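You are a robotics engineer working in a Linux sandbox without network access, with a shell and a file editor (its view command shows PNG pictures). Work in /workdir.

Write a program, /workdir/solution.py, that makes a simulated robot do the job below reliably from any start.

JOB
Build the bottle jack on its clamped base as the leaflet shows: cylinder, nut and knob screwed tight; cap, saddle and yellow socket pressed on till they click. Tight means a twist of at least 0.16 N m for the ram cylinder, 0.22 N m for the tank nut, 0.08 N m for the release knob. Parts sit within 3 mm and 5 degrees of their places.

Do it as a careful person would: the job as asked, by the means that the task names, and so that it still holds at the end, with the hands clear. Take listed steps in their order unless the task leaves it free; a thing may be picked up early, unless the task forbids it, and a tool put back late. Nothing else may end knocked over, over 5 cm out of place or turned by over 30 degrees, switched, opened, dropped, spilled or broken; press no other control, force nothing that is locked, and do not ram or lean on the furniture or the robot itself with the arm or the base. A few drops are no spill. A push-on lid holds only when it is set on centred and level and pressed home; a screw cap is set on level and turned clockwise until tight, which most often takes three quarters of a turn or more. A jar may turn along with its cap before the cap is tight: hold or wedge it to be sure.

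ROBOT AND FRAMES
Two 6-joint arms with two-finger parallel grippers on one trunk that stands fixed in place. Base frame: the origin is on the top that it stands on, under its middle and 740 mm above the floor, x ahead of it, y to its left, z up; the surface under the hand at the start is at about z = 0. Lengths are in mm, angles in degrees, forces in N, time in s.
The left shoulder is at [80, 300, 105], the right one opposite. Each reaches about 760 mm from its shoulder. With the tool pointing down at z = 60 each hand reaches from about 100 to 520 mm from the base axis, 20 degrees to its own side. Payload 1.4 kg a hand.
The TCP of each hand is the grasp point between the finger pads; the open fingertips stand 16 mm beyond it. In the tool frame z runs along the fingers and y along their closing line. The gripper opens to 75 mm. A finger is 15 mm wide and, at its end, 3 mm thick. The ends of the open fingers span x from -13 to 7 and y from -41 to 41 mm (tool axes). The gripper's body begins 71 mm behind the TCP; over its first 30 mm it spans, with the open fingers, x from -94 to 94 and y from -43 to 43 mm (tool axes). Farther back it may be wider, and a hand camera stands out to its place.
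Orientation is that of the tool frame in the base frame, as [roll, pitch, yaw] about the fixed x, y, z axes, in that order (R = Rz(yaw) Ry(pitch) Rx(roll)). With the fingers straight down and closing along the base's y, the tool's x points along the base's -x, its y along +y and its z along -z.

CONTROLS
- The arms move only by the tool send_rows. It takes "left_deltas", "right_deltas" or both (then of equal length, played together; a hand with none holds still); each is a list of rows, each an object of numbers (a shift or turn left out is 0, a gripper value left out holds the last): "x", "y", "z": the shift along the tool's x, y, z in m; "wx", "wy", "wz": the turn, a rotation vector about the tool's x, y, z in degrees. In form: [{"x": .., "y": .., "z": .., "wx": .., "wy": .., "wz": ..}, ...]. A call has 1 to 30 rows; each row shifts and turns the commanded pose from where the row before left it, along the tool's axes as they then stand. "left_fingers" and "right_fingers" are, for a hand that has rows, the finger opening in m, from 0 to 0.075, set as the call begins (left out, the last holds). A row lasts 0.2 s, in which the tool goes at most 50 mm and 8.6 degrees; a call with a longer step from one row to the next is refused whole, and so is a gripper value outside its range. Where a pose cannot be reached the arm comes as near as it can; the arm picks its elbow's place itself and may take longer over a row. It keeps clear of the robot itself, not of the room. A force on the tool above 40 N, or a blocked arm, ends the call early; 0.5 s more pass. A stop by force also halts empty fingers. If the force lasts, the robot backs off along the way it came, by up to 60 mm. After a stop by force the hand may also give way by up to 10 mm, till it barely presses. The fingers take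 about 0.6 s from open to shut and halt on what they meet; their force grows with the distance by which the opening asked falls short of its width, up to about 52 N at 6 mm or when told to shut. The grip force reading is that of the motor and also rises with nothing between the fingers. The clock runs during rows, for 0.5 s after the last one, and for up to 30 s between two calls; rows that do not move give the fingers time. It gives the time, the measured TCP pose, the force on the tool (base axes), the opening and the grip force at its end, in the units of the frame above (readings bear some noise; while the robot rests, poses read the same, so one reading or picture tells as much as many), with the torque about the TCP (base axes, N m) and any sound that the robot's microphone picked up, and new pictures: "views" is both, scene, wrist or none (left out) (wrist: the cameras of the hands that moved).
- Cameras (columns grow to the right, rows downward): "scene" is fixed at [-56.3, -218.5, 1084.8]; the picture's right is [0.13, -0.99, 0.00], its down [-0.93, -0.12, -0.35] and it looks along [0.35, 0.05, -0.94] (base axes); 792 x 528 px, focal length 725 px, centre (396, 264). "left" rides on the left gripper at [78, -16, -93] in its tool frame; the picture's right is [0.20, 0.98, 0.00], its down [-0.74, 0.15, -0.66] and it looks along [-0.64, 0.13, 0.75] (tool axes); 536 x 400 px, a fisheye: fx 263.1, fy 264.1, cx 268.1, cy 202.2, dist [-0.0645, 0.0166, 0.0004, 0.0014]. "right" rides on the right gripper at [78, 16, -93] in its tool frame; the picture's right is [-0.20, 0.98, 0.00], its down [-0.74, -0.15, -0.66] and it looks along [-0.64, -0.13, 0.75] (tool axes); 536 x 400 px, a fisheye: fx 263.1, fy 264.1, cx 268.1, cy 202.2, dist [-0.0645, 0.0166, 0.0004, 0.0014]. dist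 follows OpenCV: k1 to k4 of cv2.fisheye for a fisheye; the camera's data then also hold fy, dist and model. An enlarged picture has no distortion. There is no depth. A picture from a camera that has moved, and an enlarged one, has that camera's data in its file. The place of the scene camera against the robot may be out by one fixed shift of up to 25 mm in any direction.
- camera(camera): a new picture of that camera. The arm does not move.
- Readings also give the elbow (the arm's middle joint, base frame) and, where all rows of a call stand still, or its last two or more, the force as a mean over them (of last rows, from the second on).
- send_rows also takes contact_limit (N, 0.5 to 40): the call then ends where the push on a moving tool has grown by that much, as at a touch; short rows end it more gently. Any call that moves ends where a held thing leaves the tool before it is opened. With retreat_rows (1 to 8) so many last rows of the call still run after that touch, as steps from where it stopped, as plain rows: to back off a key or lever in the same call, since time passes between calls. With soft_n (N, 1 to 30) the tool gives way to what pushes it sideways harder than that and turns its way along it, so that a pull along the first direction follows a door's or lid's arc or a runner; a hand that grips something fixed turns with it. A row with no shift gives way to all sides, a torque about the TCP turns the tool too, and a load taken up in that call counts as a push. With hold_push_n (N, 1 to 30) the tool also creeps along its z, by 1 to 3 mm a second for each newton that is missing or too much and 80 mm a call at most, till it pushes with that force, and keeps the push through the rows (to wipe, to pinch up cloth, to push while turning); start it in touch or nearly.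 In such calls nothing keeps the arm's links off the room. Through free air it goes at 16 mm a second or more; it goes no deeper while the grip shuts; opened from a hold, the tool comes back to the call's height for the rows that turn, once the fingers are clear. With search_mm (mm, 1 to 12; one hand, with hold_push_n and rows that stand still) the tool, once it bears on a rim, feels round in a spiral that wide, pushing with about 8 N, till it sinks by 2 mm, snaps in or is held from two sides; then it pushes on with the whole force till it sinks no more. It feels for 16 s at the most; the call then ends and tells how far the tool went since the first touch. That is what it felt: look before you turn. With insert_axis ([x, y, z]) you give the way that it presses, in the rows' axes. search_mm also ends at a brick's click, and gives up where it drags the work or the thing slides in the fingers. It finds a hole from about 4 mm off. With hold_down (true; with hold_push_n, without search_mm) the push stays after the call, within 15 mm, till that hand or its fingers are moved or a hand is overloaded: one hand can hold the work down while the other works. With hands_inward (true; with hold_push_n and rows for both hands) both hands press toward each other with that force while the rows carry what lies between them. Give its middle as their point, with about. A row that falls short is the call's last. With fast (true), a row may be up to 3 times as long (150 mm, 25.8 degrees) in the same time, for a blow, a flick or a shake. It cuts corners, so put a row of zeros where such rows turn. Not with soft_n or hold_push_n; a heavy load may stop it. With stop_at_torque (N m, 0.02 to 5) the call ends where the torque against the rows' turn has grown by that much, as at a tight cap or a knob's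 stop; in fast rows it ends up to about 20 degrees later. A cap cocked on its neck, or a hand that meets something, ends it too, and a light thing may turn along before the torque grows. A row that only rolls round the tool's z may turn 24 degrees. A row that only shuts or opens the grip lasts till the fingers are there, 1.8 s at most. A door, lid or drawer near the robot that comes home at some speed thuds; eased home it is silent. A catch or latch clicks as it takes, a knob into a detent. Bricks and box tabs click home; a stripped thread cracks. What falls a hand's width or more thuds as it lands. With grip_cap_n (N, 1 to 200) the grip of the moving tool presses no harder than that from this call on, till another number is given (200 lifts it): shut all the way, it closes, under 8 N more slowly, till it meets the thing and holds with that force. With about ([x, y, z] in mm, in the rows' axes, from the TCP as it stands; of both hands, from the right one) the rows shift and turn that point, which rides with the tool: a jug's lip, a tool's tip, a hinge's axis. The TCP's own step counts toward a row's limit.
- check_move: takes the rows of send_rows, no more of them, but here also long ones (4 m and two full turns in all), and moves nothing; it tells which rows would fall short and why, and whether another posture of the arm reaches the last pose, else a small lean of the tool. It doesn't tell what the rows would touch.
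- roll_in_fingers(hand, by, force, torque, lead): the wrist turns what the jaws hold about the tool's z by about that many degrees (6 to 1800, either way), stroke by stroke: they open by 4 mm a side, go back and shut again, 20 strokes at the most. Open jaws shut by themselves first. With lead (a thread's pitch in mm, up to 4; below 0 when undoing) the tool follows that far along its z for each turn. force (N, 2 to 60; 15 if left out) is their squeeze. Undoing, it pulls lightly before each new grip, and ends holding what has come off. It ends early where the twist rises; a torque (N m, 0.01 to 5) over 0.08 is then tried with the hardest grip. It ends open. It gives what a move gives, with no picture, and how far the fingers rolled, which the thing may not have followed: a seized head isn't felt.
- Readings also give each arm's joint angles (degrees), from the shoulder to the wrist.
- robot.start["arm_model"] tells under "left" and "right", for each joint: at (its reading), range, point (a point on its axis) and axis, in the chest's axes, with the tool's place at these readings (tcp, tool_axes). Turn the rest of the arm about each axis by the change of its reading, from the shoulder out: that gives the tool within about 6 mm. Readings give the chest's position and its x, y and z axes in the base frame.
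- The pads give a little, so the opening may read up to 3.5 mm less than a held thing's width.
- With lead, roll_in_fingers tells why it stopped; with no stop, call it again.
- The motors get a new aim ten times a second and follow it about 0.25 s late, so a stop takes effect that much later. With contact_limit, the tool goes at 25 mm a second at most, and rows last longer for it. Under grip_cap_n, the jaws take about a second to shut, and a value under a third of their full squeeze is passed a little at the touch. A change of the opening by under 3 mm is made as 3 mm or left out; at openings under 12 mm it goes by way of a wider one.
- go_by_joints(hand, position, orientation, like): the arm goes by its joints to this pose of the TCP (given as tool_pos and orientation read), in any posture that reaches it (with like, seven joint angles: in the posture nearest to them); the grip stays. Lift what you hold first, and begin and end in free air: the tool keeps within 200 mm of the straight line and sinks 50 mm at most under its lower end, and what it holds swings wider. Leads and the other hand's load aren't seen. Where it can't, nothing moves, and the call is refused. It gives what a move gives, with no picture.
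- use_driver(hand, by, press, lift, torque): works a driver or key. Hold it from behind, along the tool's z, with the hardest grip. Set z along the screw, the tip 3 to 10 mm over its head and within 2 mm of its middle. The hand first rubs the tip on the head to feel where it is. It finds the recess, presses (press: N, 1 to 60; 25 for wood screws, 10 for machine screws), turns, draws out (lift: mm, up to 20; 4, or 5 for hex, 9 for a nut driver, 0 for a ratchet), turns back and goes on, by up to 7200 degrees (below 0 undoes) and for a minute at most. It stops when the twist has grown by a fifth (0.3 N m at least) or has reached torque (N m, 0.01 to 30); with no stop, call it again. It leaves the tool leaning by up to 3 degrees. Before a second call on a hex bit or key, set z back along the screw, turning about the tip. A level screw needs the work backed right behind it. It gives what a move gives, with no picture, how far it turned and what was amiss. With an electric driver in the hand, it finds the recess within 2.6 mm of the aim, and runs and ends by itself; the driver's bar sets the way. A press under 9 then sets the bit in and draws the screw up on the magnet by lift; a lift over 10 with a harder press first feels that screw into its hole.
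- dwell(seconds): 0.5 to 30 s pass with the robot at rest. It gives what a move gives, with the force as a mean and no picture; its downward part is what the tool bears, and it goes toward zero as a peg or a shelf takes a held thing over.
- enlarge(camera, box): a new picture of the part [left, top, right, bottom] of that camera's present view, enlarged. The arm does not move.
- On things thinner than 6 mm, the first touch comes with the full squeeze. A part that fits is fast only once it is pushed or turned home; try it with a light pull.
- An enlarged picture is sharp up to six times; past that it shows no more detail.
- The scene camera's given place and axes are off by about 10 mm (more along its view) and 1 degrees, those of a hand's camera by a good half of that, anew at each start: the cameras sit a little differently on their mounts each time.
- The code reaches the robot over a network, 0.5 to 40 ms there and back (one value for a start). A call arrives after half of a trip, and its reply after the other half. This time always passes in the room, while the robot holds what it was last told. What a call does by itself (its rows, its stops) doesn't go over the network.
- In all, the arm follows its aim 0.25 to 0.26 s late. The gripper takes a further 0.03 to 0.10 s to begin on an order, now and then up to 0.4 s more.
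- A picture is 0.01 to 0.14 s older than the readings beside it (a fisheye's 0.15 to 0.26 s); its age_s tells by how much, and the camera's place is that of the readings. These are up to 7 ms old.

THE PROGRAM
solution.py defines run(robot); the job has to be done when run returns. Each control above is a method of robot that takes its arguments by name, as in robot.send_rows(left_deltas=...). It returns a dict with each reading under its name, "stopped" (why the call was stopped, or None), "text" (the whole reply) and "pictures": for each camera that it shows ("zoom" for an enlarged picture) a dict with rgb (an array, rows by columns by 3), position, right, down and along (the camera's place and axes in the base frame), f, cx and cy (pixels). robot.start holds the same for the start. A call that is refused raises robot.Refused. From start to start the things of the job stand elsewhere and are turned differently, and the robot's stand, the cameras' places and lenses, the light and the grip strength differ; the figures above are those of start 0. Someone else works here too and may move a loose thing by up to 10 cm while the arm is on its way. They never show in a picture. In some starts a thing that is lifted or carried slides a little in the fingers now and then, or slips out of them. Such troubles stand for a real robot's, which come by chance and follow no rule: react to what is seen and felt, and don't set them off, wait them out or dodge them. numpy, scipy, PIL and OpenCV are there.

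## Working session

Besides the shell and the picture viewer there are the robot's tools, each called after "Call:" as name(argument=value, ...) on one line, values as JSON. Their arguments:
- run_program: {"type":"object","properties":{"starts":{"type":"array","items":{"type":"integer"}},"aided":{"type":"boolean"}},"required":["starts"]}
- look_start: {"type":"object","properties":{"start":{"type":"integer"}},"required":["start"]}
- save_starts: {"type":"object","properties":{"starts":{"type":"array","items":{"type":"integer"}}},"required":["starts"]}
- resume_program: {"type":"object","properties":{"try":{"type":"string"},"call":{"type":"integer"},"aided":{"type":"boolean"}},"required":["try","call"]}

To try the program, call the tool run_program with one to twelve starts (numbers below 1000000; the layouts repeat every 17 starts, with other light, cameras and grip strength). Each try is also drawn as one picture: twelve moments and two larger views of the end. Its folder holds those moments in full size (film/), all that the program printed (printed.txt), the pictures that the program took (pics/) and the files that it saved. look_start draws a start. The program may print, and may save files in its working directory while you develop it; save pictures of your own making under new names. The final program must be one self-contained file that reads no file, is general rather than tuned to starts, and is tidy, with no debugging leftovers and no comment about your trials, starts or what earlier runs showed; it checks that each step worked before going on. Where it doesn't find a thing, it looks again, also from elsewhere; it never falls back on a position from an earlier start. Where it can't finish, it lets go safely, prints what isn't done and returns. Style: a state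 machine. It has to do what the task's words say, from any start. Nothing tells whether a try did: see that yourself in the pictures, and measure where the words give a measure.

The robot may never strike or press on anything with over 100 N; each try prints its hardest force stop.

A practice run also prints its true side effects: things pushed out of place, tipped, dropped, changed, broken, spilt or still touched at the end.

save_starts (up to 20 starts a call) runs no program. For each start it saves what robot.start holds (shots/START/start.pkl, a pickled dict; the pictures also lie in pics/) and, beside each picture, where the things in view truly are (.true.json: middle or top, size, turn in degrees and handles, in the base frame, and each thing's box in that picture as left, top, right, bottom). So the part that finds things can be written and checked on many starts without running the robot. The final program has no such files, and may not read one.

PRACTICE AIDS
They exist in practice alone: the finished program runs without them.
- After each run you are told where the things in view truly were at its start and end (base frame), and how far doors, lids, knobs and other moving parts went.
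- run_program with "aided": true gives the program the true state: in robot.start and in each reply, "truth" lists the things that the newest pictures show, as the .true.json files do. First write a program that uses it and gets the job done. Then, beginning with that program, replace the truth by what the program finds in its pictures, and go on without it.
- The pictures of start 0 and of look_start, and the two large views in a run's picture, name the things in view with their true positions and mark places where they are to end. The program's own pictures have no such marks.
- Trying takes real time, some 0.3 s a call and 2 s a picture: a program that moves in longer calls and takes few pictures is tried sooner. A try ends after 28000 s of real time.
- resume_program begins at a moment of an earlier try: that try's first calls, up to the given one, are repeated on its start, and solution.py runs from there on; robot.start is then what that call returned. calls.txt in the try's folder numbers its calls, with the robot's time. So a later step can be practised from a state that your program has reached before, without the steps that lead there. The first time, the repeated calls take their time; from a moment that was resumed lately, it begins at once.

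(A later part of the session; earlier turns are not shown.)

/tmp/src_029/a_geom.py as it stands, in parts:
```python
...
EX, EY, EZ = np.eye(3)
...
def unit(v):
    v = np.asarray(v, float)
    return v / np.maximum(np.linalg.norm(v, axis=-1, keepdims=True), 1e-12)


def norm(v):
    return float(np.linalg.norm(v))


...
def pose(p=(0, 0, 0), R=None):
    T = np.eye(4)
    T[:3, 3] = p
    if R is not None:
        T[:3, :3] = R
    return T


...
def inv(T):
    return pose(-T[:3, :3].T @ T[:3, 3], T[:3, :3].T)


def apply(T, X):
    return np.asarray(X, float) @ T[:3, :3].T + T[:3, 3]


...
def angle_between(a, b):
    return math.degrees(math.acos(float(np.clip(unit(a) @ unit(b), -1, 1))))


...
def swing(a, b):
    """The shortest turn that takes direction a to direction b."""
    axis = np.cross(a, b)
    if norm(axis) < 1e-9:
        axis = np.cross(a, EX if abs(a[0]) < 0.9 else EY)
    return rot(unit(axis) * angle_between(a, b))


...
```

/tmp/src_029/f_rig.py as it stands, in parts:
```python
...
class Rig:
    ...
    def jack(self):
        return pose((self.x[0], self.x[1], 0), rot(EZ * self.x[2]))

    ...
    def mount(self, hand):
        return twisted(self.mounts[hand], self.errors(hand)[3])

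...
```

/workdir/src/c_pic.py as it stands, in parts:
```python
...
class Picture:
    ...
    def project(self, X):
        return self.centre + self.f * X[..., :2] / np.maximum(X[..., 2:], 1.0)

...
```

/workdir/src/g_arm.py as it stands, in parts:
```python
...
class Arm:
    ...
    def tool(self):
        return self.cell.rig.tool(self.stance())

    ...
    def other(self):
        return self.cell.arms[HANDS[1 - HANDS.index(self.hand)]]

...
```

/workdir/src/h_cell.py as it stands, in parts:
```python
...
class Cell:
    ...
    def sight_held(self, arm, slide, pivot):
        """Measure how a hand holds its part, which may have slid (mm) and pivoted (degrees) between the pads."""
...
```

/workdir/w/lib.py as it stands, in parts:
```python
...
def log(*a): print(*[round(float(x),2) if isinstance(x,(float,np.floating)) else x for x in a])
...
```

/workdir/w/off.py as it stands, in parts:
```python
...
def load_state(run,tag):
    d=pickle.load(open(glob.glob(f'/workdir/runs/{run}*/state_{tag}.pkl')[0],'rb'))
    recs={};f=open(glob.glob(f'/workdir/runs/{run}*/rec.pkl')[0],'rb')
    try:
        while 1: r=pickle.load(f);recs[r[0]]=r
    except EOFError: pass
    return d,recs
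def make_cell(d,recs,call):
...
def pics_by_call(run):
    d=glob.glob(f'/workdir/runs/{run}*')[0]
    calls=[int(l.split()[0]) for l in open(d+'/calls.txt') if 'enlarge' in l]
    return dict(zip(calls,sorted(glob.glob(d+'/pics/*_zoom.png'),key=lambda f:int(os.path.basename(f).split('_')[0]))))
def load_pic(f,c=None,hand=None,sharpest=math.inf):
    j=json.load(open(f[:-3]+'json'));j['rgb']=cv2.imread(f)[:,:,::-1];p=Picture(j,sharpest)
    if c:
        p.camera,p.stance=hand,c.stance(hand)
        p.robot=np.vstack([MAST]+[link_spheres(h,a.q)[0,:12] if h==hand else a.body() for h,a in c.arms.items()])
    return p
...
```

View /workdir/w/t.png

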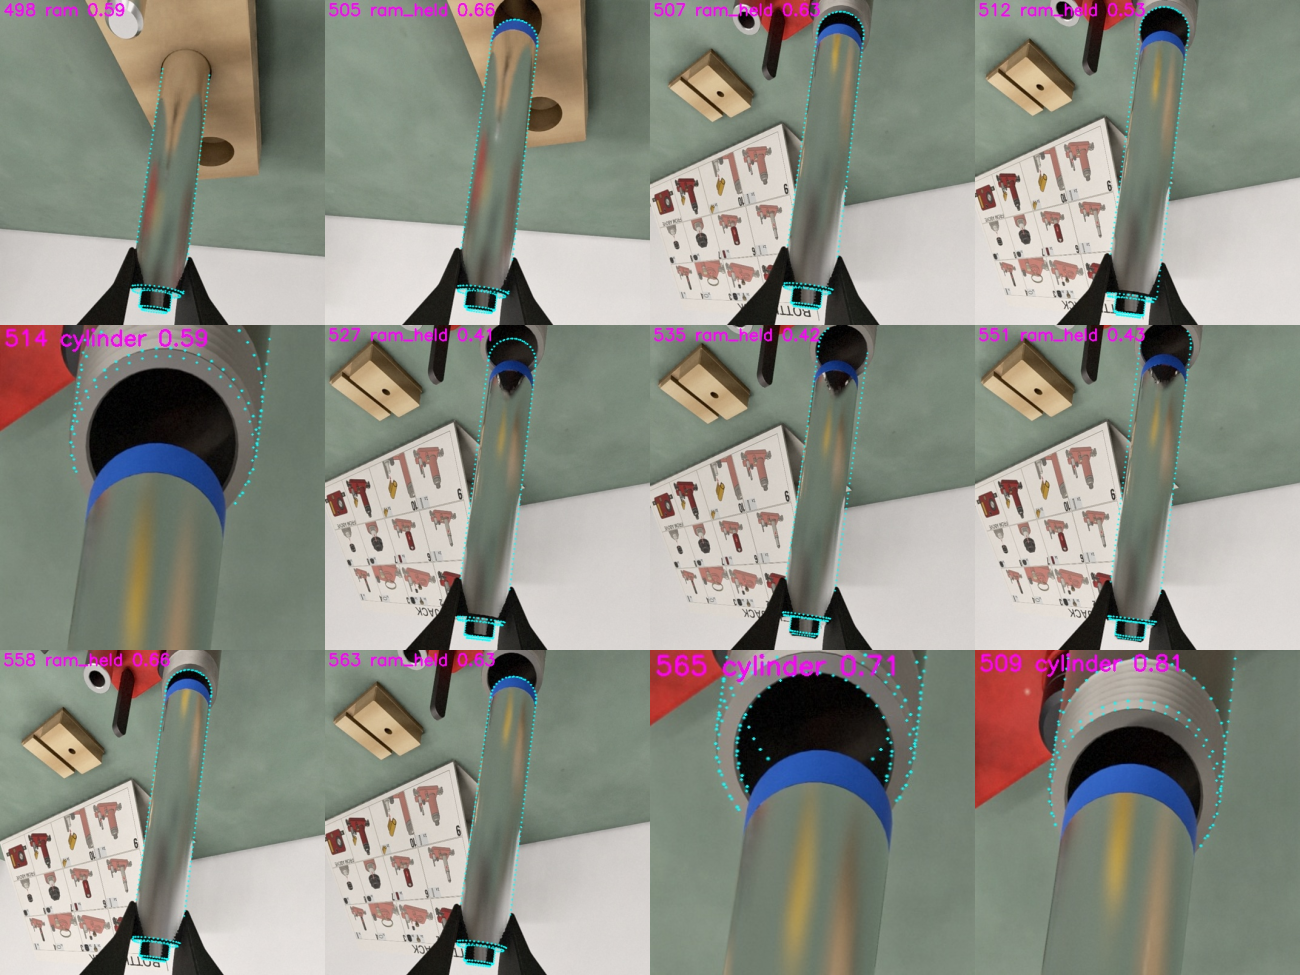

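```bash
cd /workdir; cat src/c_pic.py; cat src/e_models.py
```

```text
# ---------------------------------------------------------------------------
# Pictures, and fitting a shape's edges to them
# ---------------------------------------------------------------------------

CELLS = 12      # silhouette cells to a shape's radius
FAR = 4000.0
UNSEEN = np.float32(0.4)


def ramp(x, low, high):
    return np.clip((x - low) / (high - low), 0, 1)


class Picture:
    """An undistorted picture; points are given in its camera's frame."""

    def __init__(self, data, sharpest=math.inf):
        scale = max(0.5, min(1.0, math.ceil(8 * min(sharpest / data["f"], 1)) / 8))
        self.rgb = cv2.resize(np.ascontiguousarray(data["rgb"]), None, fx=scale, fy=scale, interpolation=cv2.INTER_AREA)
        self.f, self.centre = scale * data["f"], scale * np.array([data["cx"], data["cy"]]) - 0.5
        self.size = np.array(self.rgb.shape[1::-1])
        self.told = camera_pose(data)
        self.tone = cv2.GaussianBlur(np.sqrt(self.rgb.astype(np.float32) + 12) * 20, (0, 0), 0.8)
        self.maps = {}
        self.grain = max(0.25, float(np.median(np.linalg.norm(np.diff(self.tone[::4], axis=1), axis=2))))

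    def project(self, X):
        return self.centre + self.f * X[..., :2] / np.maximum(X[..., 2:], 1.0)

    def ray(self, uv):
        xy = (np.asarray(uv, float) - self.centre) / self.f
        return unit(np.concatenate([xy, np.ones_like(xy[..., :1])], -1))

    def contains(self, uv, border=3):
        return ((uv >= border) & (uv <= self.size - 1 - border)).all(-1)

    def colours(self):
        """How far each pixel shows each colour, from 0 to 1. Green is the table."""
        smooth = cv2.GaussianBlur(self.rgb.astype(np.float32), (0, 0), 0.8)
        (r, g, b), light = np.log(smooth + 6).transpose(2, 0, 1), smooth.mean(2)
        green = ramp(2 * g - r - b, 0.07, 0.15) * ramp(g - r, -0.02, 0.04) * ramp(light, 25, 45)
        table = green > 0.8
        if table.mean() > 0.1:
            light, r, b = light / np.median(light[table]), r + np.median((g - r)[table]) - 0.15, b + np.median((g - b)[table]) - 0.12
        else:
            light /= 110
        red, plain = ramp(r - g, 0.5, 0.75), ramp(r - b, 0.6, 0.4)
        tan = ramp(r - g, 0.03, 0.1) * ramp(r - b, 0.2, 0.32) * ramp(g - b, 1.3, 1.0) * (1 - red)
        return {"green": green, "any": 1 - green, "red": red, "yellow": ramp(g - b, 0.65, 0.95) * (1 - red), "tan": tan,
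                "pale": np.maximum(tan, plain * (1 - green) * ramp(light, 0.9, 1.2)),
                "black": plain * np.maximum((1 - green) * ramp(light, 1.4, 1.15), ramp(light, 0.5, 0.35)),
                "steel": plain * np.maximum(1 - green, ramp(light, 0.8, 0.6)),
                "white": ramp(r - b, 0.36, 0.22) * ramp(light, 1.2, 1.45)}

    def edge_normals(self, X, T):
        along = unit(self.project(X + 0.1 * T) - self.project(X))
        return along[..., ::-1] * (-1, 1)

    def edge_profiles(self, uv, normals, reach):
        """How clearly an edge runs across each normal, from -reach to reach pixels (0 to 1), and its slope."""
        steps = np.arange(-reach - 1, reach + 2)
        along = np.c_[normals[:, 1], -normals[:, 0]]
        lines = []
        for side in (-2.0, 0.0, 2.0):
            at = (uv[:, None] + steps[:, None] * normals[:, None] + side * along[:, None]).astype(np.float32)
            lines.append(cv2.remap(self.tone, at, None, cv2.INTER_LINEAR, borderMode=cv2.BORDER_REPLICATE))
        mean = sum(lines) / 3
        across = np.linalg.norm(mean[:, 2:] - mean[:, :-2], axis=2) / 2
        lengthwise = np.linalg.norm(lines[2] - lines[0], axis=2)[:, 1:-1] / 4
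        return across ** 2 / (across ** 2 + 6 * lengthwise ** 2 + (1.6 * self.grain) ** 2), across

    def nearest_edges(self, uv, normals, spread):
        """Offset along each normal to the likeliest edge, and how clear that edge is."""
        reach = int(2.5 * spread + 2)
        clear, slope = self.edge_profiles(uv, normals, reach)
        steps = np.arange(-reach + 1, reach)
        before, here, after = slope[:, :-2], slope[:, 1:-1], slope[:, 2:]
        worth = clear[:, 1:-1] * here ** 0.5 * np.exp(-0.5 * (steps / (spread + 0.7)) ** 2)
        worth *= (here >= before) & (here > after)
        i, k = np.arange(len(uv)), worth.argmax(1)
        bend = np.minimum(before[i, k] - 2 * here[i, k] + after[i, k], -1e-6)
        offset = steps[k] + np.clip(0.5 * (before[i, k] - after[i, k]) / bend, -0.5, 0.5)
        return offset, np.where(worth[i, k] > 0, clear[i, k + 1], 0.0)

    def direction_maps(self, shrink):
        """For each of twelve directions, a small map of how clearly an edge faces that way."""
        if shrink not in self.maps:
            w, h = self.size // shrink
            small = cv2.resize(self.tone[:h * shrink, :w * shrink], (w, h), interpolation=cv2.INTER_AREA)
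            gx, gy = (cv2.Sobel(small, -1, *d, scale=0.125) for d in ((1, 0), (0, 1)))
            xx, xy, yy = (gx * gx).sum(2), (gx * gy).sum(2), (gy * gy).sum(2)
            energy = xx + yy + 2.5 ** 2 + self.grain ** 2
            maps = []
            for a in np.arange(12) * math.pi / 6:
                facing = np.maximum((xx - yy) * math.cos(a) + 2 * xy * math.sin(a), 0) / energy
                m = (facing * facing / np.maximum((xx + yy) / energy, 1e-3)).astype(np.float32)
                maps.append(cv2.GaussianBlur(m, (0, 0), 0.7))
            busy = cv2.GaussianBlur(sum(maps) / 12, (0, 0), 2.5)
            self.maps[shrink] = np.array(maps) - 0.7 * busy
        return self.maps[shrink]

    @staticmethod
    def map_cells(uv, normals, shrink):
        """Direction, row and column of these samples in the direction maps."""
        cells = np.round((uv + 0.5) / shrink - 0.5).astype(int)
        facing = np.round(np.arctan2(normals[..., 1], normals[..., 0]) * 12 / math.pi).astype(int) % 12
        return facing, cells[..., 1], cells[..., 0]

    def shift_scores(self, uv, normals, shrink, reach):
        """Mean edge support of these samples for every shift within reach (in shrunk pixels)."""
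        n = 2 * reach + 1
        maps, total = np.pad(self.direction_maps(shrink), ((0, 0), (n, n), (n, n))), np.zeros((n, n), np.float32)
        for k, v, u in zip(*self.map_cells(uv + shrink * (reach + 1), normals, shrink)):
            if 0 <= u <= maps.shape[2] - n and 0 <= v <= maps.shape[1] - n:
                total += maps[k, v:v + n, u:u + n]
        return total / max(len(uv), 1)


def camera_pose(data):
    U, _, V = np.linalg.svd(np.column_stack([data["right"], data["down"], data["along"]]))
    return pose(data["position"], U @ V)


class Fit:
    """A shape's pose in a picture's camera frame, refined on the picture's edges.

    `guess` and `cov` are the prior. `hidden(X)` tells which points other things cover, and
    `alike(X)` which of them things of the same colour cover. `score` tells how well the edges
    agree, `tint` how much of the outline has the colour, `fill` that less how much of its fringe
    has it, and `share` how much is in view.
    """

    def __init__(self, picture, shape, guess, cov, hidden=None, colour=None, alike=None):
        self.picture, self.shape, self.guess = picture, shape, guess
        self.hidden, self.colour, self.alike = hidden, colour, alike
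        self.prior = np.linalg.inv(cov)
        self.T, self.info, self.pull = guess, np.zeros((6, 6)), np.zeros(6)
        self.score, self.tint, self.fill, self.share = 0.0, 0.0, 0.0, 0.0
        self.middle = apply(guess, shape.middle)
        self.extent = picture.f * shape.radius / max(self.middle[2], 30)
        self.shrink = int(np.clip(self.extent / 35, 1, 5))
        J = self.jacobian(np.array([self.middle] * 2), np.eye(2), guess)
        self.scatter = J @ cov @ J.T + 0.01 * np.eye(2)
        self.gain = cov @ J.T @ np.linalg.inv(self.scatter)

    def samples(self, T, covered=True):
        X, tangents = self.shape.visible_edges(inv(T)[:3, 3])
        X, tangents = apply(T, X), tangents @ T[:3, :3].T
        keep = (X[:, 2] > 15) & (np.abs((unit(X) * tangents).sum(1)) < 0.985)
        if covered:
            keep &= self.picture.contains(self.picture.project(X))
            if self.hidden and keep.any():
                keep[keep] = ~self.hidden(X[keep])
            self.share = float(keep.mean()) if len(keep) else 0.0
        return X[keep], self.picture.edge_normals(X[keep], tangents[keep])

    def jacobian(self, X, normals, T):
        if self.shape.glossy:
            X = apply(T, apply(inv(T), X) * EZ)
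        g = np.c_[normals, -(normals * X[:, :2]).sum(1) / X[:, 2]] * (self.picture.f / X[:, 2:])
        return np.c_[g, np.radians(np.cross(X - T[:3, 3], g))]

    def solve(self, J, offsets, weights, T):
        info = (J.T * weights) @ J
        pull = (J.T * weights) @ offsets
        return np.linalg.solve(info + self.prior, pull - self.prior @ twist_between(self.guess, T)), info, pull

    def refine(self, spreads=(4, 2.5, 1.5, 1, 0.8)):
        for spread in spreads:
            X, normals = self.samples(self.T)
            if len(X) < 12:
                self.score = 0.0
                return self
            offsets, clear = self.picture.nearest_edges(self.picture.project(X), normals, spread)
            J, left = self.jacobian(X, normals, self.T), offsets
            trust = 1 / (0.6 ** 2 + 0.07 ** 2 * len(X))
            for width in (1.5, 0.9, 0.6, 0.45):
                agree = clear / (1 + (left / (width * spread + 0.5)) ** 2) ** 2
                step, self.info, pull = self.solve(J, offsets, agree * trust, self.T)
                left = offsets - J @ step
            self.T, self.pull = twisted(self.T, step), pull - self.info @ step
            self.score = float(np.mean(clear * np.exp(-0.5 * (left / 1.3) ** 2)))
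        return self

    def shifts(self, step, limit):
        """The grid of pixel shifts that the prior allows, and how unlikely each is."""
        cov = self.scatter + step ** 2 * np.eye(2)
        reach = int(min(3.2 * math.sqrt(cov.diagonal().max()) / step, limit))
        shifts = step * np.stack(np.meshgrid(*[np.arange(-reach, reach + 1)] * 2), -1)
        return shifts, 0.008 * ((shifts @ np.linalg.inv(cov)) * shifts).sum(-1)

    def edge_starts(self, variants, count):
        """The likeliest poses, each with its score, found by sliding the edges of each variant over the picture."""
        (shifts, unlikely), found = self.shifts(self.shrink, 260 / self.shrink), []
        for T in variants:
            X, normals = self.samples(T, covered=len(shifts) < 30)
            if len(X) < 12:
                continue
            X, normals = X[::len(X) // 250 + 1], normals[::len(X) // 250 + 1]
            scores = self.picture.shift_scores(self.picture.project(X), normals, self.shrink, len(shifts) // 2) - unlikely
            peaks = np.argwhere(scores >= cv2.dilate(scores, np.ones((5, 5))))
            for v, u in peaks[np.argsort(-scores[tuple(peaks.T)])[:count]]:
                found.append((scores[v, u], twisted(T, self.gain @ shifts[v, u])))
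        found.sort(key=lambda f: -f[0])
        return [(score, T) for score, T in found[:count] if score > 0.75 * found[0][0]]

    def window(self):
        """A coarse grid of sight lines around the guess, and how far each shows the thing's colour."""
        picture, step = self.picture, self.extent / CELLS
        half = len(self.shifts(step, 3 * CELLS)[0]) // 2 + 18
        uv = picture.project(self.middle) + step * np.stack(np.meshgrid(*[np.arange(-half, half + 1)] * 2), -1)
        colour = cv2.blur(picture.colours[self.colour], (int(step / 2) | 1,) * 2)
        colour, rays = cv2.remap(colour, uv.astype(np.float32), None, cv2.INTER_LINEAR), picture.ray(uv)
        flat = rays.reshape(-1, 3)
        unseen = (self.hidden(flat * norm(self.middle)) | self.alike(flat * FAR)).reshape(colour.shape)
        return rays, np.where(unseen | ~picture.contains(uv, 0), UNSEEN, colour)

    def in_sight(self):
        """The share of the silhouette and its fringe whose colour can be judged."""
        return float((np.abs(self.stencil(self.T, self.window[0])) * (self.window[1] != UNSEEN)).sum() / 2)

    def stencil(self, T, rays):
        """Weights that average over the shape's silhouette, less the average over its fringe."""
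        X, eye = apply(inv(T), FAR * rays.reshape(-1, 3)), inv(T)[:3, 3]
        inside = self.shape.hides(X, eye, 0, self.shape.plain).reshape(rays.shape[:2]).astype(np.float32)
        whole = self.shape.hides(X, eye, 0).reshape(inside.shape) if self.shape.plain else inside > 0
        fringe = cv2.dilate(inside, cv2.getStructuringElement(cv2.MORPH_ELLIPSE, (5, 5))) * ~whole
        return inside / max(inside.sum(), 1) - fringe / max(fringe.sum(), 1)

    def table_within(self):
        """The share of the whole silhouette in which the bare table shows."""
        rays = self.window[0].reshape(-1, 3)
        uv = self.picture.project(rays[self.shape.hides(apply(inv(self.T), FAR * rays), inv(self.T)[:3, 3], 0)])
        u, v = np.round(uv[self.picture.contains(uv)]).astype(int).T
        return float(self.picture.colours["green"][v, u].sum() / max(len(uv), 1))

    def colour_starts(self, variants):
        """For each variant, how well and where its silhouette fits the colour best; the best first."""
        (rays, colour), found = self.window, []
        shifts, unlikely = self.shifts(self.extent / CELLS, 3 * CELLS)
        reach = len(shifts) // 2
        for T in variants:
            scores = cv2.matchTemplate(colour, self.stencil(T, rays[reach:-reach, reach:-reach]), cv2.TM_CCORR) - unlikely
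            found.append((float(scores.max()), twisted(T, self.gain @ shifts.reshape(-1, 2)[scores.argmax()])))
        return sorted(found, key=lambda f: -f[0])

    def merit(self):
        if self.colour:
            weighed = self.stencil(self.T, self.window[0]) * self.window[1]
            self.tint, self.fill = float(weighed[weighed > 0].sum()), float(weighed.sum())
        if self.shape.plain:
            self.fill -= 2 * max(self.table_within() - 0.08, 0)
        off = twist_between(self.guess, self.T)
        return self.score * min(1.0, 0.6 + self.share) + 0.6 * self.fill - 0.003 * off @ self.prior @ off

    def search(self, variants=None, count=3):
        """The best of the fits from several starts."""
        variants, shrink, fits = variants or [self.guess], self.shrink, []
        starts = [T for _, T in self.edge_starts(variants, count)]
        if self.colour:
            starts += [T for score, T in self.colour_starts(variants)[:1] if score > 0.4]
        for self.T in starts:
            self.refine([2.0 * shrink, 1.3 * shrink, 0.8 * shrink + 0.5, 0.4 * shrink + 0.6])
            fits.append((self.merit(), self.T))
        if fits:
            self.T = max(fits, key=lambda fit: fit[0])[1]
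            self.refine((1.5, 1, 0.8)).merit()
        return self

    def good(self):
        coloured = self.colour in (None, "steel", "white") or self.tint > 0.15
        return coloured and self.share > 0.15 and self.score > (0.3 if self.fill > 0.7 else 0.42)


def spreads(*sigmas):
    return np.diag(np.square(np.array(sigmas, float)))


# ---------------------------------------------------------------------------
# The things of the job. A part's origin is the middle of its foot, z is its
# axis. The jack's origin is on the table under the ram, x toward the pump.
# ---------------------------------------------------------------------------

Z_TO_X = np.array([[0, 0, 1.0], [1, 0, 0], [0, 1, 0]])
Z_TO_Y = rot(EX * -90)


def jack_shape():
    arc = 5.73 * np.array([(math.cos(a), math.sin(a)) for a in np.linspace(0, math.pi, 7)])
    solids = [
        prism(rounded(-41.6, 113.6, -57.6, 49.6, 13.5), 2.3, 16.6, smooth=True),
        Hull(prism(rounded(-40, 112, -56, 48, 12), 10, 18).corners),
        Round(18.2, 26.6, 24.25, bore=16.43),
        Round(18.2, 33.75, 9.8, bore=4.12, at=(50, -40)),
        Round(18.2, 23.9, 10, at=(50, 34)),
        Round(23.9, 30.65, 5.71, at=(50, 34)),
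        Round(30.65, 32, 5.71, 4.34, at=(50, 34)),
        Round(18.2, 59.7, 10.94, bore=6.06, at=(92, -2)),
        prism(np.vstack([arc + (0, 78.35), (0, 23.8) - arc]), -2.8, 2.8, smooth=True, frame=pose((92, 28, 0), Z_TO_X)),
    ]
    for x, heel in ((-52, -67), (124, 139)):
        solids += [prism(hexagon(12.93, (x, -34), 30), 25.25, 30.4), box(x - 19.3, x + 19.3, -43.3, -24.6, 18.2, 25),
                   Hull(box(heel - 4, heel + 4, -43, -25, 0, 18).corners)]
    return Shape(*solids)


@functools.lru_cache(maxsize=32)
def hand_shape(opening):
    """The fingers and the gripper's body in the tool frame."""
    solids = [Hull(box(-94, 5, -43, 43, -83, -60).corners), Hull(box(-73, -15, -29, 29, -200, -83).corners)]
    knee = [(6, 0.57, -11.75), (-30.4, 0.59, -11.75), (6, 7.7, -11.75), (-30.4, 7.7, -11.75)]
    tip = [(5.7, 0, 16), (-5.8, 0, 16), (5.7, 2.9, 16), (-5.8, 2.9, 16)]
    root = [(6.2, 0, -40), (-64, 0, -40), (6.2, 19.26, -40), (-64, 19.26, -40)]
    heel = [(x, y, z) for x in (6, -93) for y in (0, 24) for z in (-50, -65)]
    for side in (1, -1):
        for corners, lines in ((knee + tip, [(1, 5), (2, 6), (3, 7), (4, 5), (4, 6), (6, 7)]),
                               (knee + root, [(2, 6)]), (root + heel, [])):
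            solids.append(Hull((np.array(corners) + (0, opening / 2, 0)) * (1, side, 1), lines))
    return Shape(*solids)


def mouth(r, z, at):
    """The rim of a hole in a top face."""
    return Round(z - 0.01, z, r, at=at)


SHAPES = {
    "jack": jack_shape(),
    "knob": Shape(Round(0.5, 11.5, 3.97), Round(11.5, 14.55, 7.05), Round(14.55, 22.25, 4.5),
                  Round(22.25, 32, 11.85), Round(32, 33, 11.85, 11.05), plain=3),
    "cap": Shape(Round(0, 7.8, 9, bore=6), Round(7.8, 13.46, 9), Round(13.46, 15, 9, 7.5)),
    "seal": Shape(Round(0.2, 3.25, 29, bore=24.9)),
    "cylinder": Shape(Round(0, 7.6, 16, bore=12.47), Round(7.6, 102.2, 16, bore=12.47),
                      Round(102.2, 111.2, 16, bore=12.47), Round(111.2, 112, 16, 15.5, bore=12.47)),
    "ram": Shape(Round(0, 1.2, 10.9, 12), Round(1.2, 132.8, 12), Round(132.8, 134, 12, 10.9),
                 Round(134, 140.8, 6.95), Round(140.8, 142, 6.95, 5.75), glossy=True),
    "tank": Shape(Round(0.15, 99.85, 28, bore=24.92)),
    "nut": Shape(Round(0.3, 9.6, 28, bore=16.4), prism(hexagon(43.5), 9.6, 22.7, bore=12.87)),
    "saddle": Shape(Round(0, 7.85, 15, bore=7.3), Round(7.85, 15, 15)),
    "plunger": Shape(Round(0, 1.5, 4.5, 5.95), Round(1.5, 58.5, 5.95), Round(58.5, 60, 5.95, 4.5), glossy=True),
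    "socket": Shape(Round(-32, 32, 9.55, bore=7.5, frame=pose((0, 0, 22.3), Z_TO_Y)), box(-9.1, -6.4, -14, 31.9, 0, 9.9),
                    box(6.4, 9.1, -14, 31.9, 0, 9.9), box(-9.1, 9.1, -14, 31.9, 9.9, 13.1)),
    "rack": Shape(box(-32, 32, -93, 93, 0, 26), mouth(7, 26, (0, -65)), mouth(13, 26, (0, -7)), mouth(16.8, 26, (0, 59))),
    "rest": Shape(box(-40, 40, -36, 36, 0, 4), box(-40, 40, -16, -8, 4, 12), box(-40, 40, 8, 16, 4, 12)),
    "stand": Shape(box(-45, 45, -32, 32, 0, 6), box(-45, -5, -32, 32, 6, 22), box(14, 38, -32, 32, 6, 12),
                   mouth(4.4, 22, (-25, 0))),
    "leaflet": Shape(Hull([(-210, -94, 6), (210, -94, 6), (210, 56, 264), (-210, 56, 264), (-210, 100, 0), (210, 100, 0),
                           (-210, -94, 0), (210, -94, 0)], [(0, 1), (1, 2), (2, 3), (3, 0)])),
}
COLOURS = {"jack": "red", "leaflet": "any", "rack": "tan", "rest": "pale", "stand": "tan", "ram": "steel",
           "plunger": "steel", "seal": "white", "tank": "red", "socket": "yellow", "nut": "black",
           "cylinder": "steel", "saddle": "black", "cap": "black", "knob": "tan"}
TILTS = {"knob": (68, 180), "cap": (90, 180), "cylinder": (90,), "ram": (90,), "tank": (90,), "nut": (115, 180),
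         "saddle": (90, 180), "plunger": (90,), "socket": (90, -90)}
# Tilts at which a part can be put down, and those at which it then comes to rest.
SETTLES = {"knob": {100: 68}, "cap": {20: 0, 105: 90}, "saddle": {25: 0, 102: 90}, "nut": {32: 0, 95: 115},
           "socket": {14: 0, -14: 0}}
BLIND_BORES = {"cap": 6.0, "saddle": 7.3}
EITHER_WAY = ("seal", "tank", "plunger")
HOLDERS = {"ram": ("rack", (0, -7, 6)), "plunger": ("rack", (0, -65, 6)), "seal": ("rest", (0, 0, 12))}


def laid(name, tilt, turn):
    """A thing's pose on the table, with its middle over the origin."""
    shape, R = SHAPES[name], rot(EZ * turn) @ rot(EY * tilt) @ rot(EZ * 30 * (name == "nut"))
    low = (shape.rows[shape.rows[:, 6] == 0, :3] @ R[2]).min() if tilt else 0.0
    return pose(-R @ shape.middle * (1, 1, 0) - low * EZ, R)


@functools.lru_cache(maxsize=None)
def rest_poses(name):
    """The ways in which a thing can stand or lie on the table; the upright ones first."""
    alike = {"jack": 360, "stand": 360, "socket": 360, "rack": 360, "rest": 180, "nut": 60}.get(name, 1)
    return [laid(name, tilt, turn) for tilt in (0, *TILTS.get(name, ()))
            for turn in range(0, 360 if tilt % 180 else alike, 12)]
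```

```bash
cd /workdir; cat src/b_shape.py; cat w/lib.py | head -30
```

```text
# ---------------------------------------------------------------------------
# Solids: a distance field (for sight lines and clearance) and their edges
# ---------------------------------------------------------------------------

def edge_rows(points, tangents, roundness=0.0):
    """Edge samples: point, tangent, and the radius of the surface around it."""
    points = np.atleast_2d(points)
    rows = np.zeros((len(points), 7))
    rows[:, :3], rows[:, 3:6], rows[:, 6] = points, tangents, roundness
    return np.vstack([rows, rows * [1, 1, 1, 1, 1, 1, -1]]) if roundness else rows


def line_edges(a, b, roundness=0.0, step=2.5):
    a, b = np.asarray(a, float), np.asarray(b, float)
    n = max(1, int(round(norm(b - a) / step)))
    return edge_rows(a + np.outer((np.arange(n) + 0.5) / n, b - a), unit(b - a), roundness)


def circle_edges(r, z, at=(0, 0), start=0.0, sweep=360.0, roundness=0.0):
    n = max(3, int((20 + 1.6 * round(r)) * sweep / 360))
    a = np.radians(start + sweep * (np.arange(n) + 0.5) / n)
    c, s = np.cos(a), np.sin(a)
    return edge_rows(np.c_[at[0] + r * c, at[1] + r * s, np.full(n, z)], np.c_[-s, c, 0 * c], roundness)


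class Round:
    """An upright cylinder, cone or tube."""

    def __init__(self, z0, z1, r, top=None, bore=0.0, at=(0, 0), frame=None):
        self.z0, self.z1, self.r0, self.r1 = z0, z1, r, r if top is None else top
        self.bore, self.at, self.frame = bore, at, frame

    def distance(self, X):
        r = np.hypot(X[..., 0] - self.at[0], X[..., 1] - self.at[1])
        z = X[..., 2]
        side = r - self.r0
        if self.r1 != self.r0:
            side = side - (self.r1 - self.r0) * np.clip((z - self.z0) / (self.z1 - self.z0), 0, 1)
        if self.bore:
            side = np.maximum(side, self.bore - r)
        return extruded(side, z, self.z0, self.z1)

    def blocks(self, X, D, margin):
        t0, t1 = between_heights(X, D, self.z0 - margin, self.z1 + margin)
        P, D = X[:, :2] - self.at, D[:, :2]
        nearest = np.clip(-(P * D).sum(1) / ((D * D).sum(1) + 1e-9), t0, t1)
        hit = (t0 < t1) & (np.hypot(*(P + nearest[:, None] * D).T) < min(self.r0, self.r1) + margin)
        return hit & leaves_bore(P, D, t0, t1, self.bore - margin) if self.bore else hit

    def edges(self):
        rows = [circle_edges(self.r0, self.z0, self.at), circle_edges(self.r1, self.z1, self.at)]
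        if self.bore:
            rows += [circle_edges(self.bore, z, self.at) for z in (self.z0, self.z1)]
        if self.r0 == self.r1:
            step = 2.5 if self.z1 - self.z0 > 30 else 1.2
            rows.append(line_edges((*self.at, self.z0), (*self.at, self.z1), self.r0, step))
        return np.vstack(rows)


class Hull:
    """A convex solid on these corners, with edges between the listed pairs, and perhaps a bore along z."""

    def __init__(self, corners, lines=(), bore=0.0, frame=None):
        self.corners, self.lines, self.bore, self.frame = np.array(corners, float), lines, bore, frame
        planes = np.unique(np.round(ConvexHull(self.corners).equations, 5), axis=0)
        self.normals, self.offsets = planes[:, :3].T, -planes[:, 3]

    def distance(self, X):
        d = (X @ self.normals - self.offsets).max(-1)
        return np.maximum(d, self.bore - np.hypot(X[..., 0], X[..., 1])) if self.bore else d

    def blocks(self, X, D, margin):
        rate = D @ self.normals + 1e-12
        t = (self.offsets + margin - X @ self.normals) / rate
        t0, t1 = np.where(rate < 0, t, 0).max(1).clip(0, 2), np.where(rate > 0, t, 1).min(1).clip(-1, 1)
        return (t0 < t1) & leaves_bore(X[:, :2], D[:, :2], t0, t1, self.bore - margin) if self.bore else t0 < t1

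    def edges(self):
        rows = [line_edges(self.corners[a], self.corners[b]) for a, b in self.lines]
        if self.bore:
            rows.append(circle_edges(self.bore, self.corners[:, 2].max()))
        return np.vstack(rows + [np.zeros((0, 7))])


def prism(outline, z0, z1, smooth=False, **more):
    n = len(outline)
    lines = [(k + level, (k + 1) % n + level) for k in range(n) for level in (0, n)]
    lines += [] if smooth else [(k, k + n) for k in range(n)]
    return Hull([(*xy, z) for z in (z0, z1) for xy in outline], lines, **more)


def box(x0, x1, y0, y1, z0, z1, **more):
    return prism([(x0, y0), (x1, y0), (x1, y1), (x0, y1)], z0, z1, **more)


def rounded(x0, x1, y0, y1, r):
    """The outline of a rectangle with rounded corners."""
    centres = ((x1 - r, y1 - r), (x0 + r, y1 - r), (x0 + r, y0 + r), (x1 - r, y0 + r))
    return [(x + r * math.cos(a), y + r * math.sin(a)) for k, (x, y) in enumerate(centres)
            for a in np.linspace(k, k + 1, 7 if r > 8 else 4) * math.pi / 2]


def extruded(side, z, z0, z1):
    ends = np.maximum(z0 - z, z - z1)
    return np.hypot(np.maximum(side, 0), np.maximum(ends, 0)) + np.minimum(np.maximum(side, ends), 0)


def between_heights(X, D, z0, z1):
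    """The stretch of each line from X to X + D that lies between two heights."""
    rate = D[:, 2] + 1e-12
    a, b = (z0 - X[:, 2]) / rate, (z1 - X[:, 2]) / rate
    return np.maximum(np.minimum(a, b), 0), np.minimum(np.maximum(a, b), 1)


def leaves_bore(P, D, t0, t1, bore):
    return np.maximum(np.hypot(*(P + t0[:, None] * D).T), np.hypot(*(P + t1[:, None] * D).T)) > bore


def hexagon(across_flats, at=(0, 0), start=0.0):
    a = np.radians(start + 60 * np.arange(6))
    return np.c_[np.cos(a), np.sin(a)] * across_flats / math.sqrt(3) + at


class Shape:
    """A rigid thing made of solids, of which the first `plain` do not have the thing's colour.

    A `glossy` one mirrors what is behind it along its rim, so its width in a picture tells nothing.
    """

    def __init__(self, *solids, plain=0, glossy=False):
        self.solids = [(s, None if s.frame is None else inv(s.frame)) for s in solids]
        self.plain, self.glossy, self.last_view = plain, glossy, None
        rows = []
        for solid in solids:
            e = solid.edges()
            if solid.frame is not None:
                e[:, :3], e[:, 3:6] = apply(solid.frame, e[:, :3]), e[:, 3:6] @ solid.frame[:3, :3].T
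            rows.append(e)
        self.rows, coloured = np.vstack(rows), np.vstack(rows[plain:])[:, :3]
        self.heart = (coloured.min(0) + coloured.max(0)) / 2
        reach = np.abs(self.rows[:, 6:]) * np.sqrt(np.maximum(1 - self.rows[:, 3:6] ** 2, 0))
        points = np.vstack([self.rows[:, :3] - reach, self.rows[:, :3] + reach]
                           + [s.corners for s in solids if isinstance(s, Hull) and s.frame is None])
        self.low, self.high = points.min(0), points.max(0)
        self.middle, self.radius = (self.low + self.high) / 2, norm(self.high - self.low) / 2
        self.corners = np.array([[(self.low, self.high)[k >> i & 1][i] for i in range(3)] for k in range(8)])

    def distance(self, X, within=1.0):
        """Signed distance of points in the shape's frame; exact up to `within`."""
        d = np.maximum(self.low - X, X - self.high).max(-1)
        near = d < within
        if near.any():
            Y = X[near]
            d[near] = np.min([s.distance(Y if back is None else apply(back, Y)) for s, back in self.solids], 0)
        return d

    def hides(self, X, eye, margin=-0.12, first=0):
        """Which of these points the shape covers from the eye."""
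        hit, D = np.zeros(len(X), bool), eye - X
        for solid, back in self.solids[first:]:
            hit |= solid.blocks(*((X, D) if back is None else (apply(back, X), D @ back[:3, :3].T)), margin)
        return hit

    def outline(self, eye):
        """Points and tangents of all edges, as they appear from the eye."""
        X, T, r = self.rows[:, :3], self.rows[:, 3:6], self.rows[:, 6:]
        to_eye = eye - X
        to_eye -= T * (to_eye * T).sum(1, keepdims=True)
        far = np.maximum(np.linalg.norm(to_eye, axis=1, keepdims=True), np.abs(r) + 1e-6)
        s = np.abs(r) / far
        return X + (r * np.sqrt(1 - s * s) * np.cross(T, to_eye) + np.abs(r) * s * to_eye) / far, T

    def visible_edges(self, eye):
        X, T = self.outline(eye)
        if self.last_view is None or norm(eye - self.last_view[0]) > 0.015 * norm(eye - self.middle):
            self.last_view = eye, ~self.hides(X, eye) & (self.distance(X) > -0.12)
        return X[self.last_view[1]], T[self.last_view[1]]


import glob,pickle,sys,time,os
for _f in sorted(glob.glob('/workdir/src/[a-y]_*.py')): exec(compile(open(_f).read(),_f,'exec'))
np.set_printoptions(precision=2,suppress=True,linewidth=170)
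def overlay(pic,items,scale=1,gain=1.0):
    im=(255*(pic.rgb[:,:,::-1]/255.)**(1/gain)).astype(np.uint8)
    im=cv2.resize(im,None,fx=scale,fy=scale,interpolation=cv2.INTER_CUBIC)
    for k,(shape,T) in enumerate(items):
        X,_=shape.visible_edges(inv(T)[:3,3])
        for u in (pic.project(apply(T,X))+0.5)*scale-0.5:
            if np.abs(u).max()<1e4: cv2.circle(im,(int(round(u[0]*16)),int(round(u[1]*16))),12,[(255,255,0),(255,0,255),(0,255,255),(0,255,0)][k%4],-1,cv2.LINE_AA,4)
    return im
def grid(ims,cols,size=None,name='/workdir/w/t.png'):
    if size: ims=[cv2.resize(i,size,interpolation=cv2.INTER_AREA) for i in ims]
    ims=list(ims)
    while len(ims)%cols: ims.append(np.zeros_like(ims[0]))
    cv2.imwrite(name,np.vstack([np.hstack(ims[i:i+cols]) for i in range(0,len(ims),cols)]))
def log(*a): print(*[round(float(x),2) if isinstance(x,(float,np.floating)) else x for x in a])
def keep(*a): pass
def trace(*a): pass
def plot(series,size=(420,300),title='',line=False):
    im=np.full((size[1],size[0],3),255,np.uint8);A=np.vstack([np.c_[x,y] for x,y in series]);lo,hi=A.min(0),A.max(0)+1e-9
    f=lambda P:((np.array(P,float)-lo)/(hi-lo)*(size[0]-20,-(size[1]-40))+(10,size[1]-15)).astype(int)
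    o=f((0,0));cv2.line(im,(int(o[0]),0),(int(o[0]),size[1]),(200,)*3);cv2.line(im,(0,int(o[1])),(size[0],int(o[1])),(200,)*3)
    for k,(x,y) in enumerate(series):
        c=[(200,0,0),(0,0,220),(0,150,0),(150,0,150),(0,150,200),(0,0,0)][k%6];P=f(np.c_[x,y])
        for p in P: cv2.circle(im,tuple(map(int,p)),2,c,-1)
        if line: cv2.polylines(im,[P.astype(np.int32)],False,c)
    cv2.putText(im,f'{title} x {lo[0]:.3g}..{hi[0]:.4g} y {lo[1]:.3g}..{hi[1]:.3g}',(3,14),0,.45,(0,0,0));cv2.rectangle(im,(0,0),size,(0,0,0));return im
def keep_wide(*a): pass
```

```bash
cd /workdir/w; cat > a19.py <<'E'
from off import *
import re
def held_cases(run,name='ram'):
    d,recs=load_state(run,name);pics=pics_by_call(run);L=open(glob.glob(f'/workdir/runs/{run}*/log.txt')[0]).read().split('\n');last=None
    for l in L:
        m=re.match(r'\[(\d+)\|',l)
        if not m: continue
        k=int(m[1])
        if ' > ' in l and k in recs and recs[k][7]==name:
            v=re.findall(r'\[([^\]]*)\]',l);last=(k,np.array(v[1].split(),float),np.array(v[2].split(),float),float(l.split(' w ')[1].split()[0]))
        if f' held {name}' in l and last:
            c=make_cell(d,recs,k);h=recs[last[0]][1];a=c.arms[h];c.reply[h+'_gripper_width']=last[3]
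            z=unit(np.r_[np.radians(last[2]),1]);T=c.rig.jack()@pose(last[1],swing(EZ,z));a.grip=inv(a.tool())@T;a.held=name;c.things.pop(name,None)
            o=a.other();o.held=None
            yield k,c,a,pics[k],l,last[1]
if __name__=='__main__':
  for run in sys.argv[1:]:
    for k,c,a,f,l,p in held_cases(run):
        pic=load_pic(f,c,a.hand);c.shoot=lambda *x:pic
        c.sight_held(a,1.5,1.5)
        T=inv(c.rig.mount(a.hand))@a.grip;eye=inv(T)[:3,3]
        zs=np.arange(-3,16,0.25);u=unit(eye*(1,1,0))*12
        uv=pic.project(apply(T,u+np.outer(zs,EZ))).astype(np.float32)
        col=cv2.remap(pic.rgb.astype(np.float32),uv[None],None,cv2.INTER_LINEAR)[0];bl=np.log(col[:,2]+6)-np.log(col[:,0]+6)
        print(run,k,zs[bl>0.5][[0,-1]] if (bl>.5).any() else None,col[bl.argmax()],bl.max(),angle_between(eye,EZ),pic.f/norm(eye))
        break
E
python3 a19.py $(ls ../runs | grep 031_)
```

```text
held ram 0.59 0.1 0.86 [-0.59  0.97 -0.19  0.04  0.34  0.09] 0.45
031_start124 523 [2.5  6.75] [ 14.5   37.62 110.62] 1.7385387 37.541511539186196 2.434835128806159
held ram 0.68 0.14 0.88 [ 0.19  0.19 -0.05 -0.01 -0.05  0.01] 0.45
031_start126 754 [1.25 6.75] [ 18.58  48.32 130.61] 1.7150018 35.425540016150826 2.596684603956518
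held ram 0.6 0.11 0.91 [ 3.33  0.57  0.56  0.43 -1.41  0.03] 0.38
031_start128 522 [-3.  1.] [ 22.43  51.25 137.26] 1.6171155 32.0183613554657 2.4211932599928017
held ram 0.68 0.24 0.94 [ 0.21 -0.22 -0.17 -0.02  0.04 -0.03] 0.44
031_start131 484 [0.5  6.75] [ 7.03 27.62 84.01] 1.9325895 33.643327718174554 2.466881018525868
held ram 0.6 0.29 0.87 [-0.57 -0.98 -0.07 -0.01  0.09 -0.09] 0.5
031_start132 460 [2.   6.75] [ 3.59 19.4  80.21] 2.1964998 36.988849157144166 2.4226932024674297
held ram 0.67 0.19 0.86 [-0.56  0.35  0.11 -0.08  0.3   0.05] 0.48
031_start134 505 [1.   6.75] [ 20.69  49.6  135.98] 1.6714873 41.108381761520334 2.4181678985423516
held ram 0.61 0.03 0.89 [-0.82 -0.88 -0.29 -0.04  0.47 -0.09] 0.31
031_start135 479 [0.5  6.75] [ 16.54  41.72 120.66] 1.726357 35.24370963338505 2.5771254859110684Traceback (most recent call last):
  File "/workdir/w/a19.py", line 18, in <module>
    for k,c,a,f,l,p in held_cases(run):
                       ~~~~~~~~~~^^^^^
  File "/workdir/w/a19.py", line 4, in held_cases
    d,recs=load_state(run,name);pics=pics_by_call(run);L=open(glob.glob(f'/workdir/runs/{run}*/log.txt')[0]).read().split('\n');last=None
           ~~~~~~~~~~^^^^^^^^^^
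  File "/workdir/w/off.py", line 4, in load_state
    d=pickle.load(open(glob.glob(f'/workdir/runs/{run}*/state_{tag}.pkl')[0],'rb'))
                       ~~~~~~~~~~~~~~~~~~~~~~~~~~~~~~~~~~~~~~~~~~~~~~~~~~^^^
IndexError: list index out of range
```

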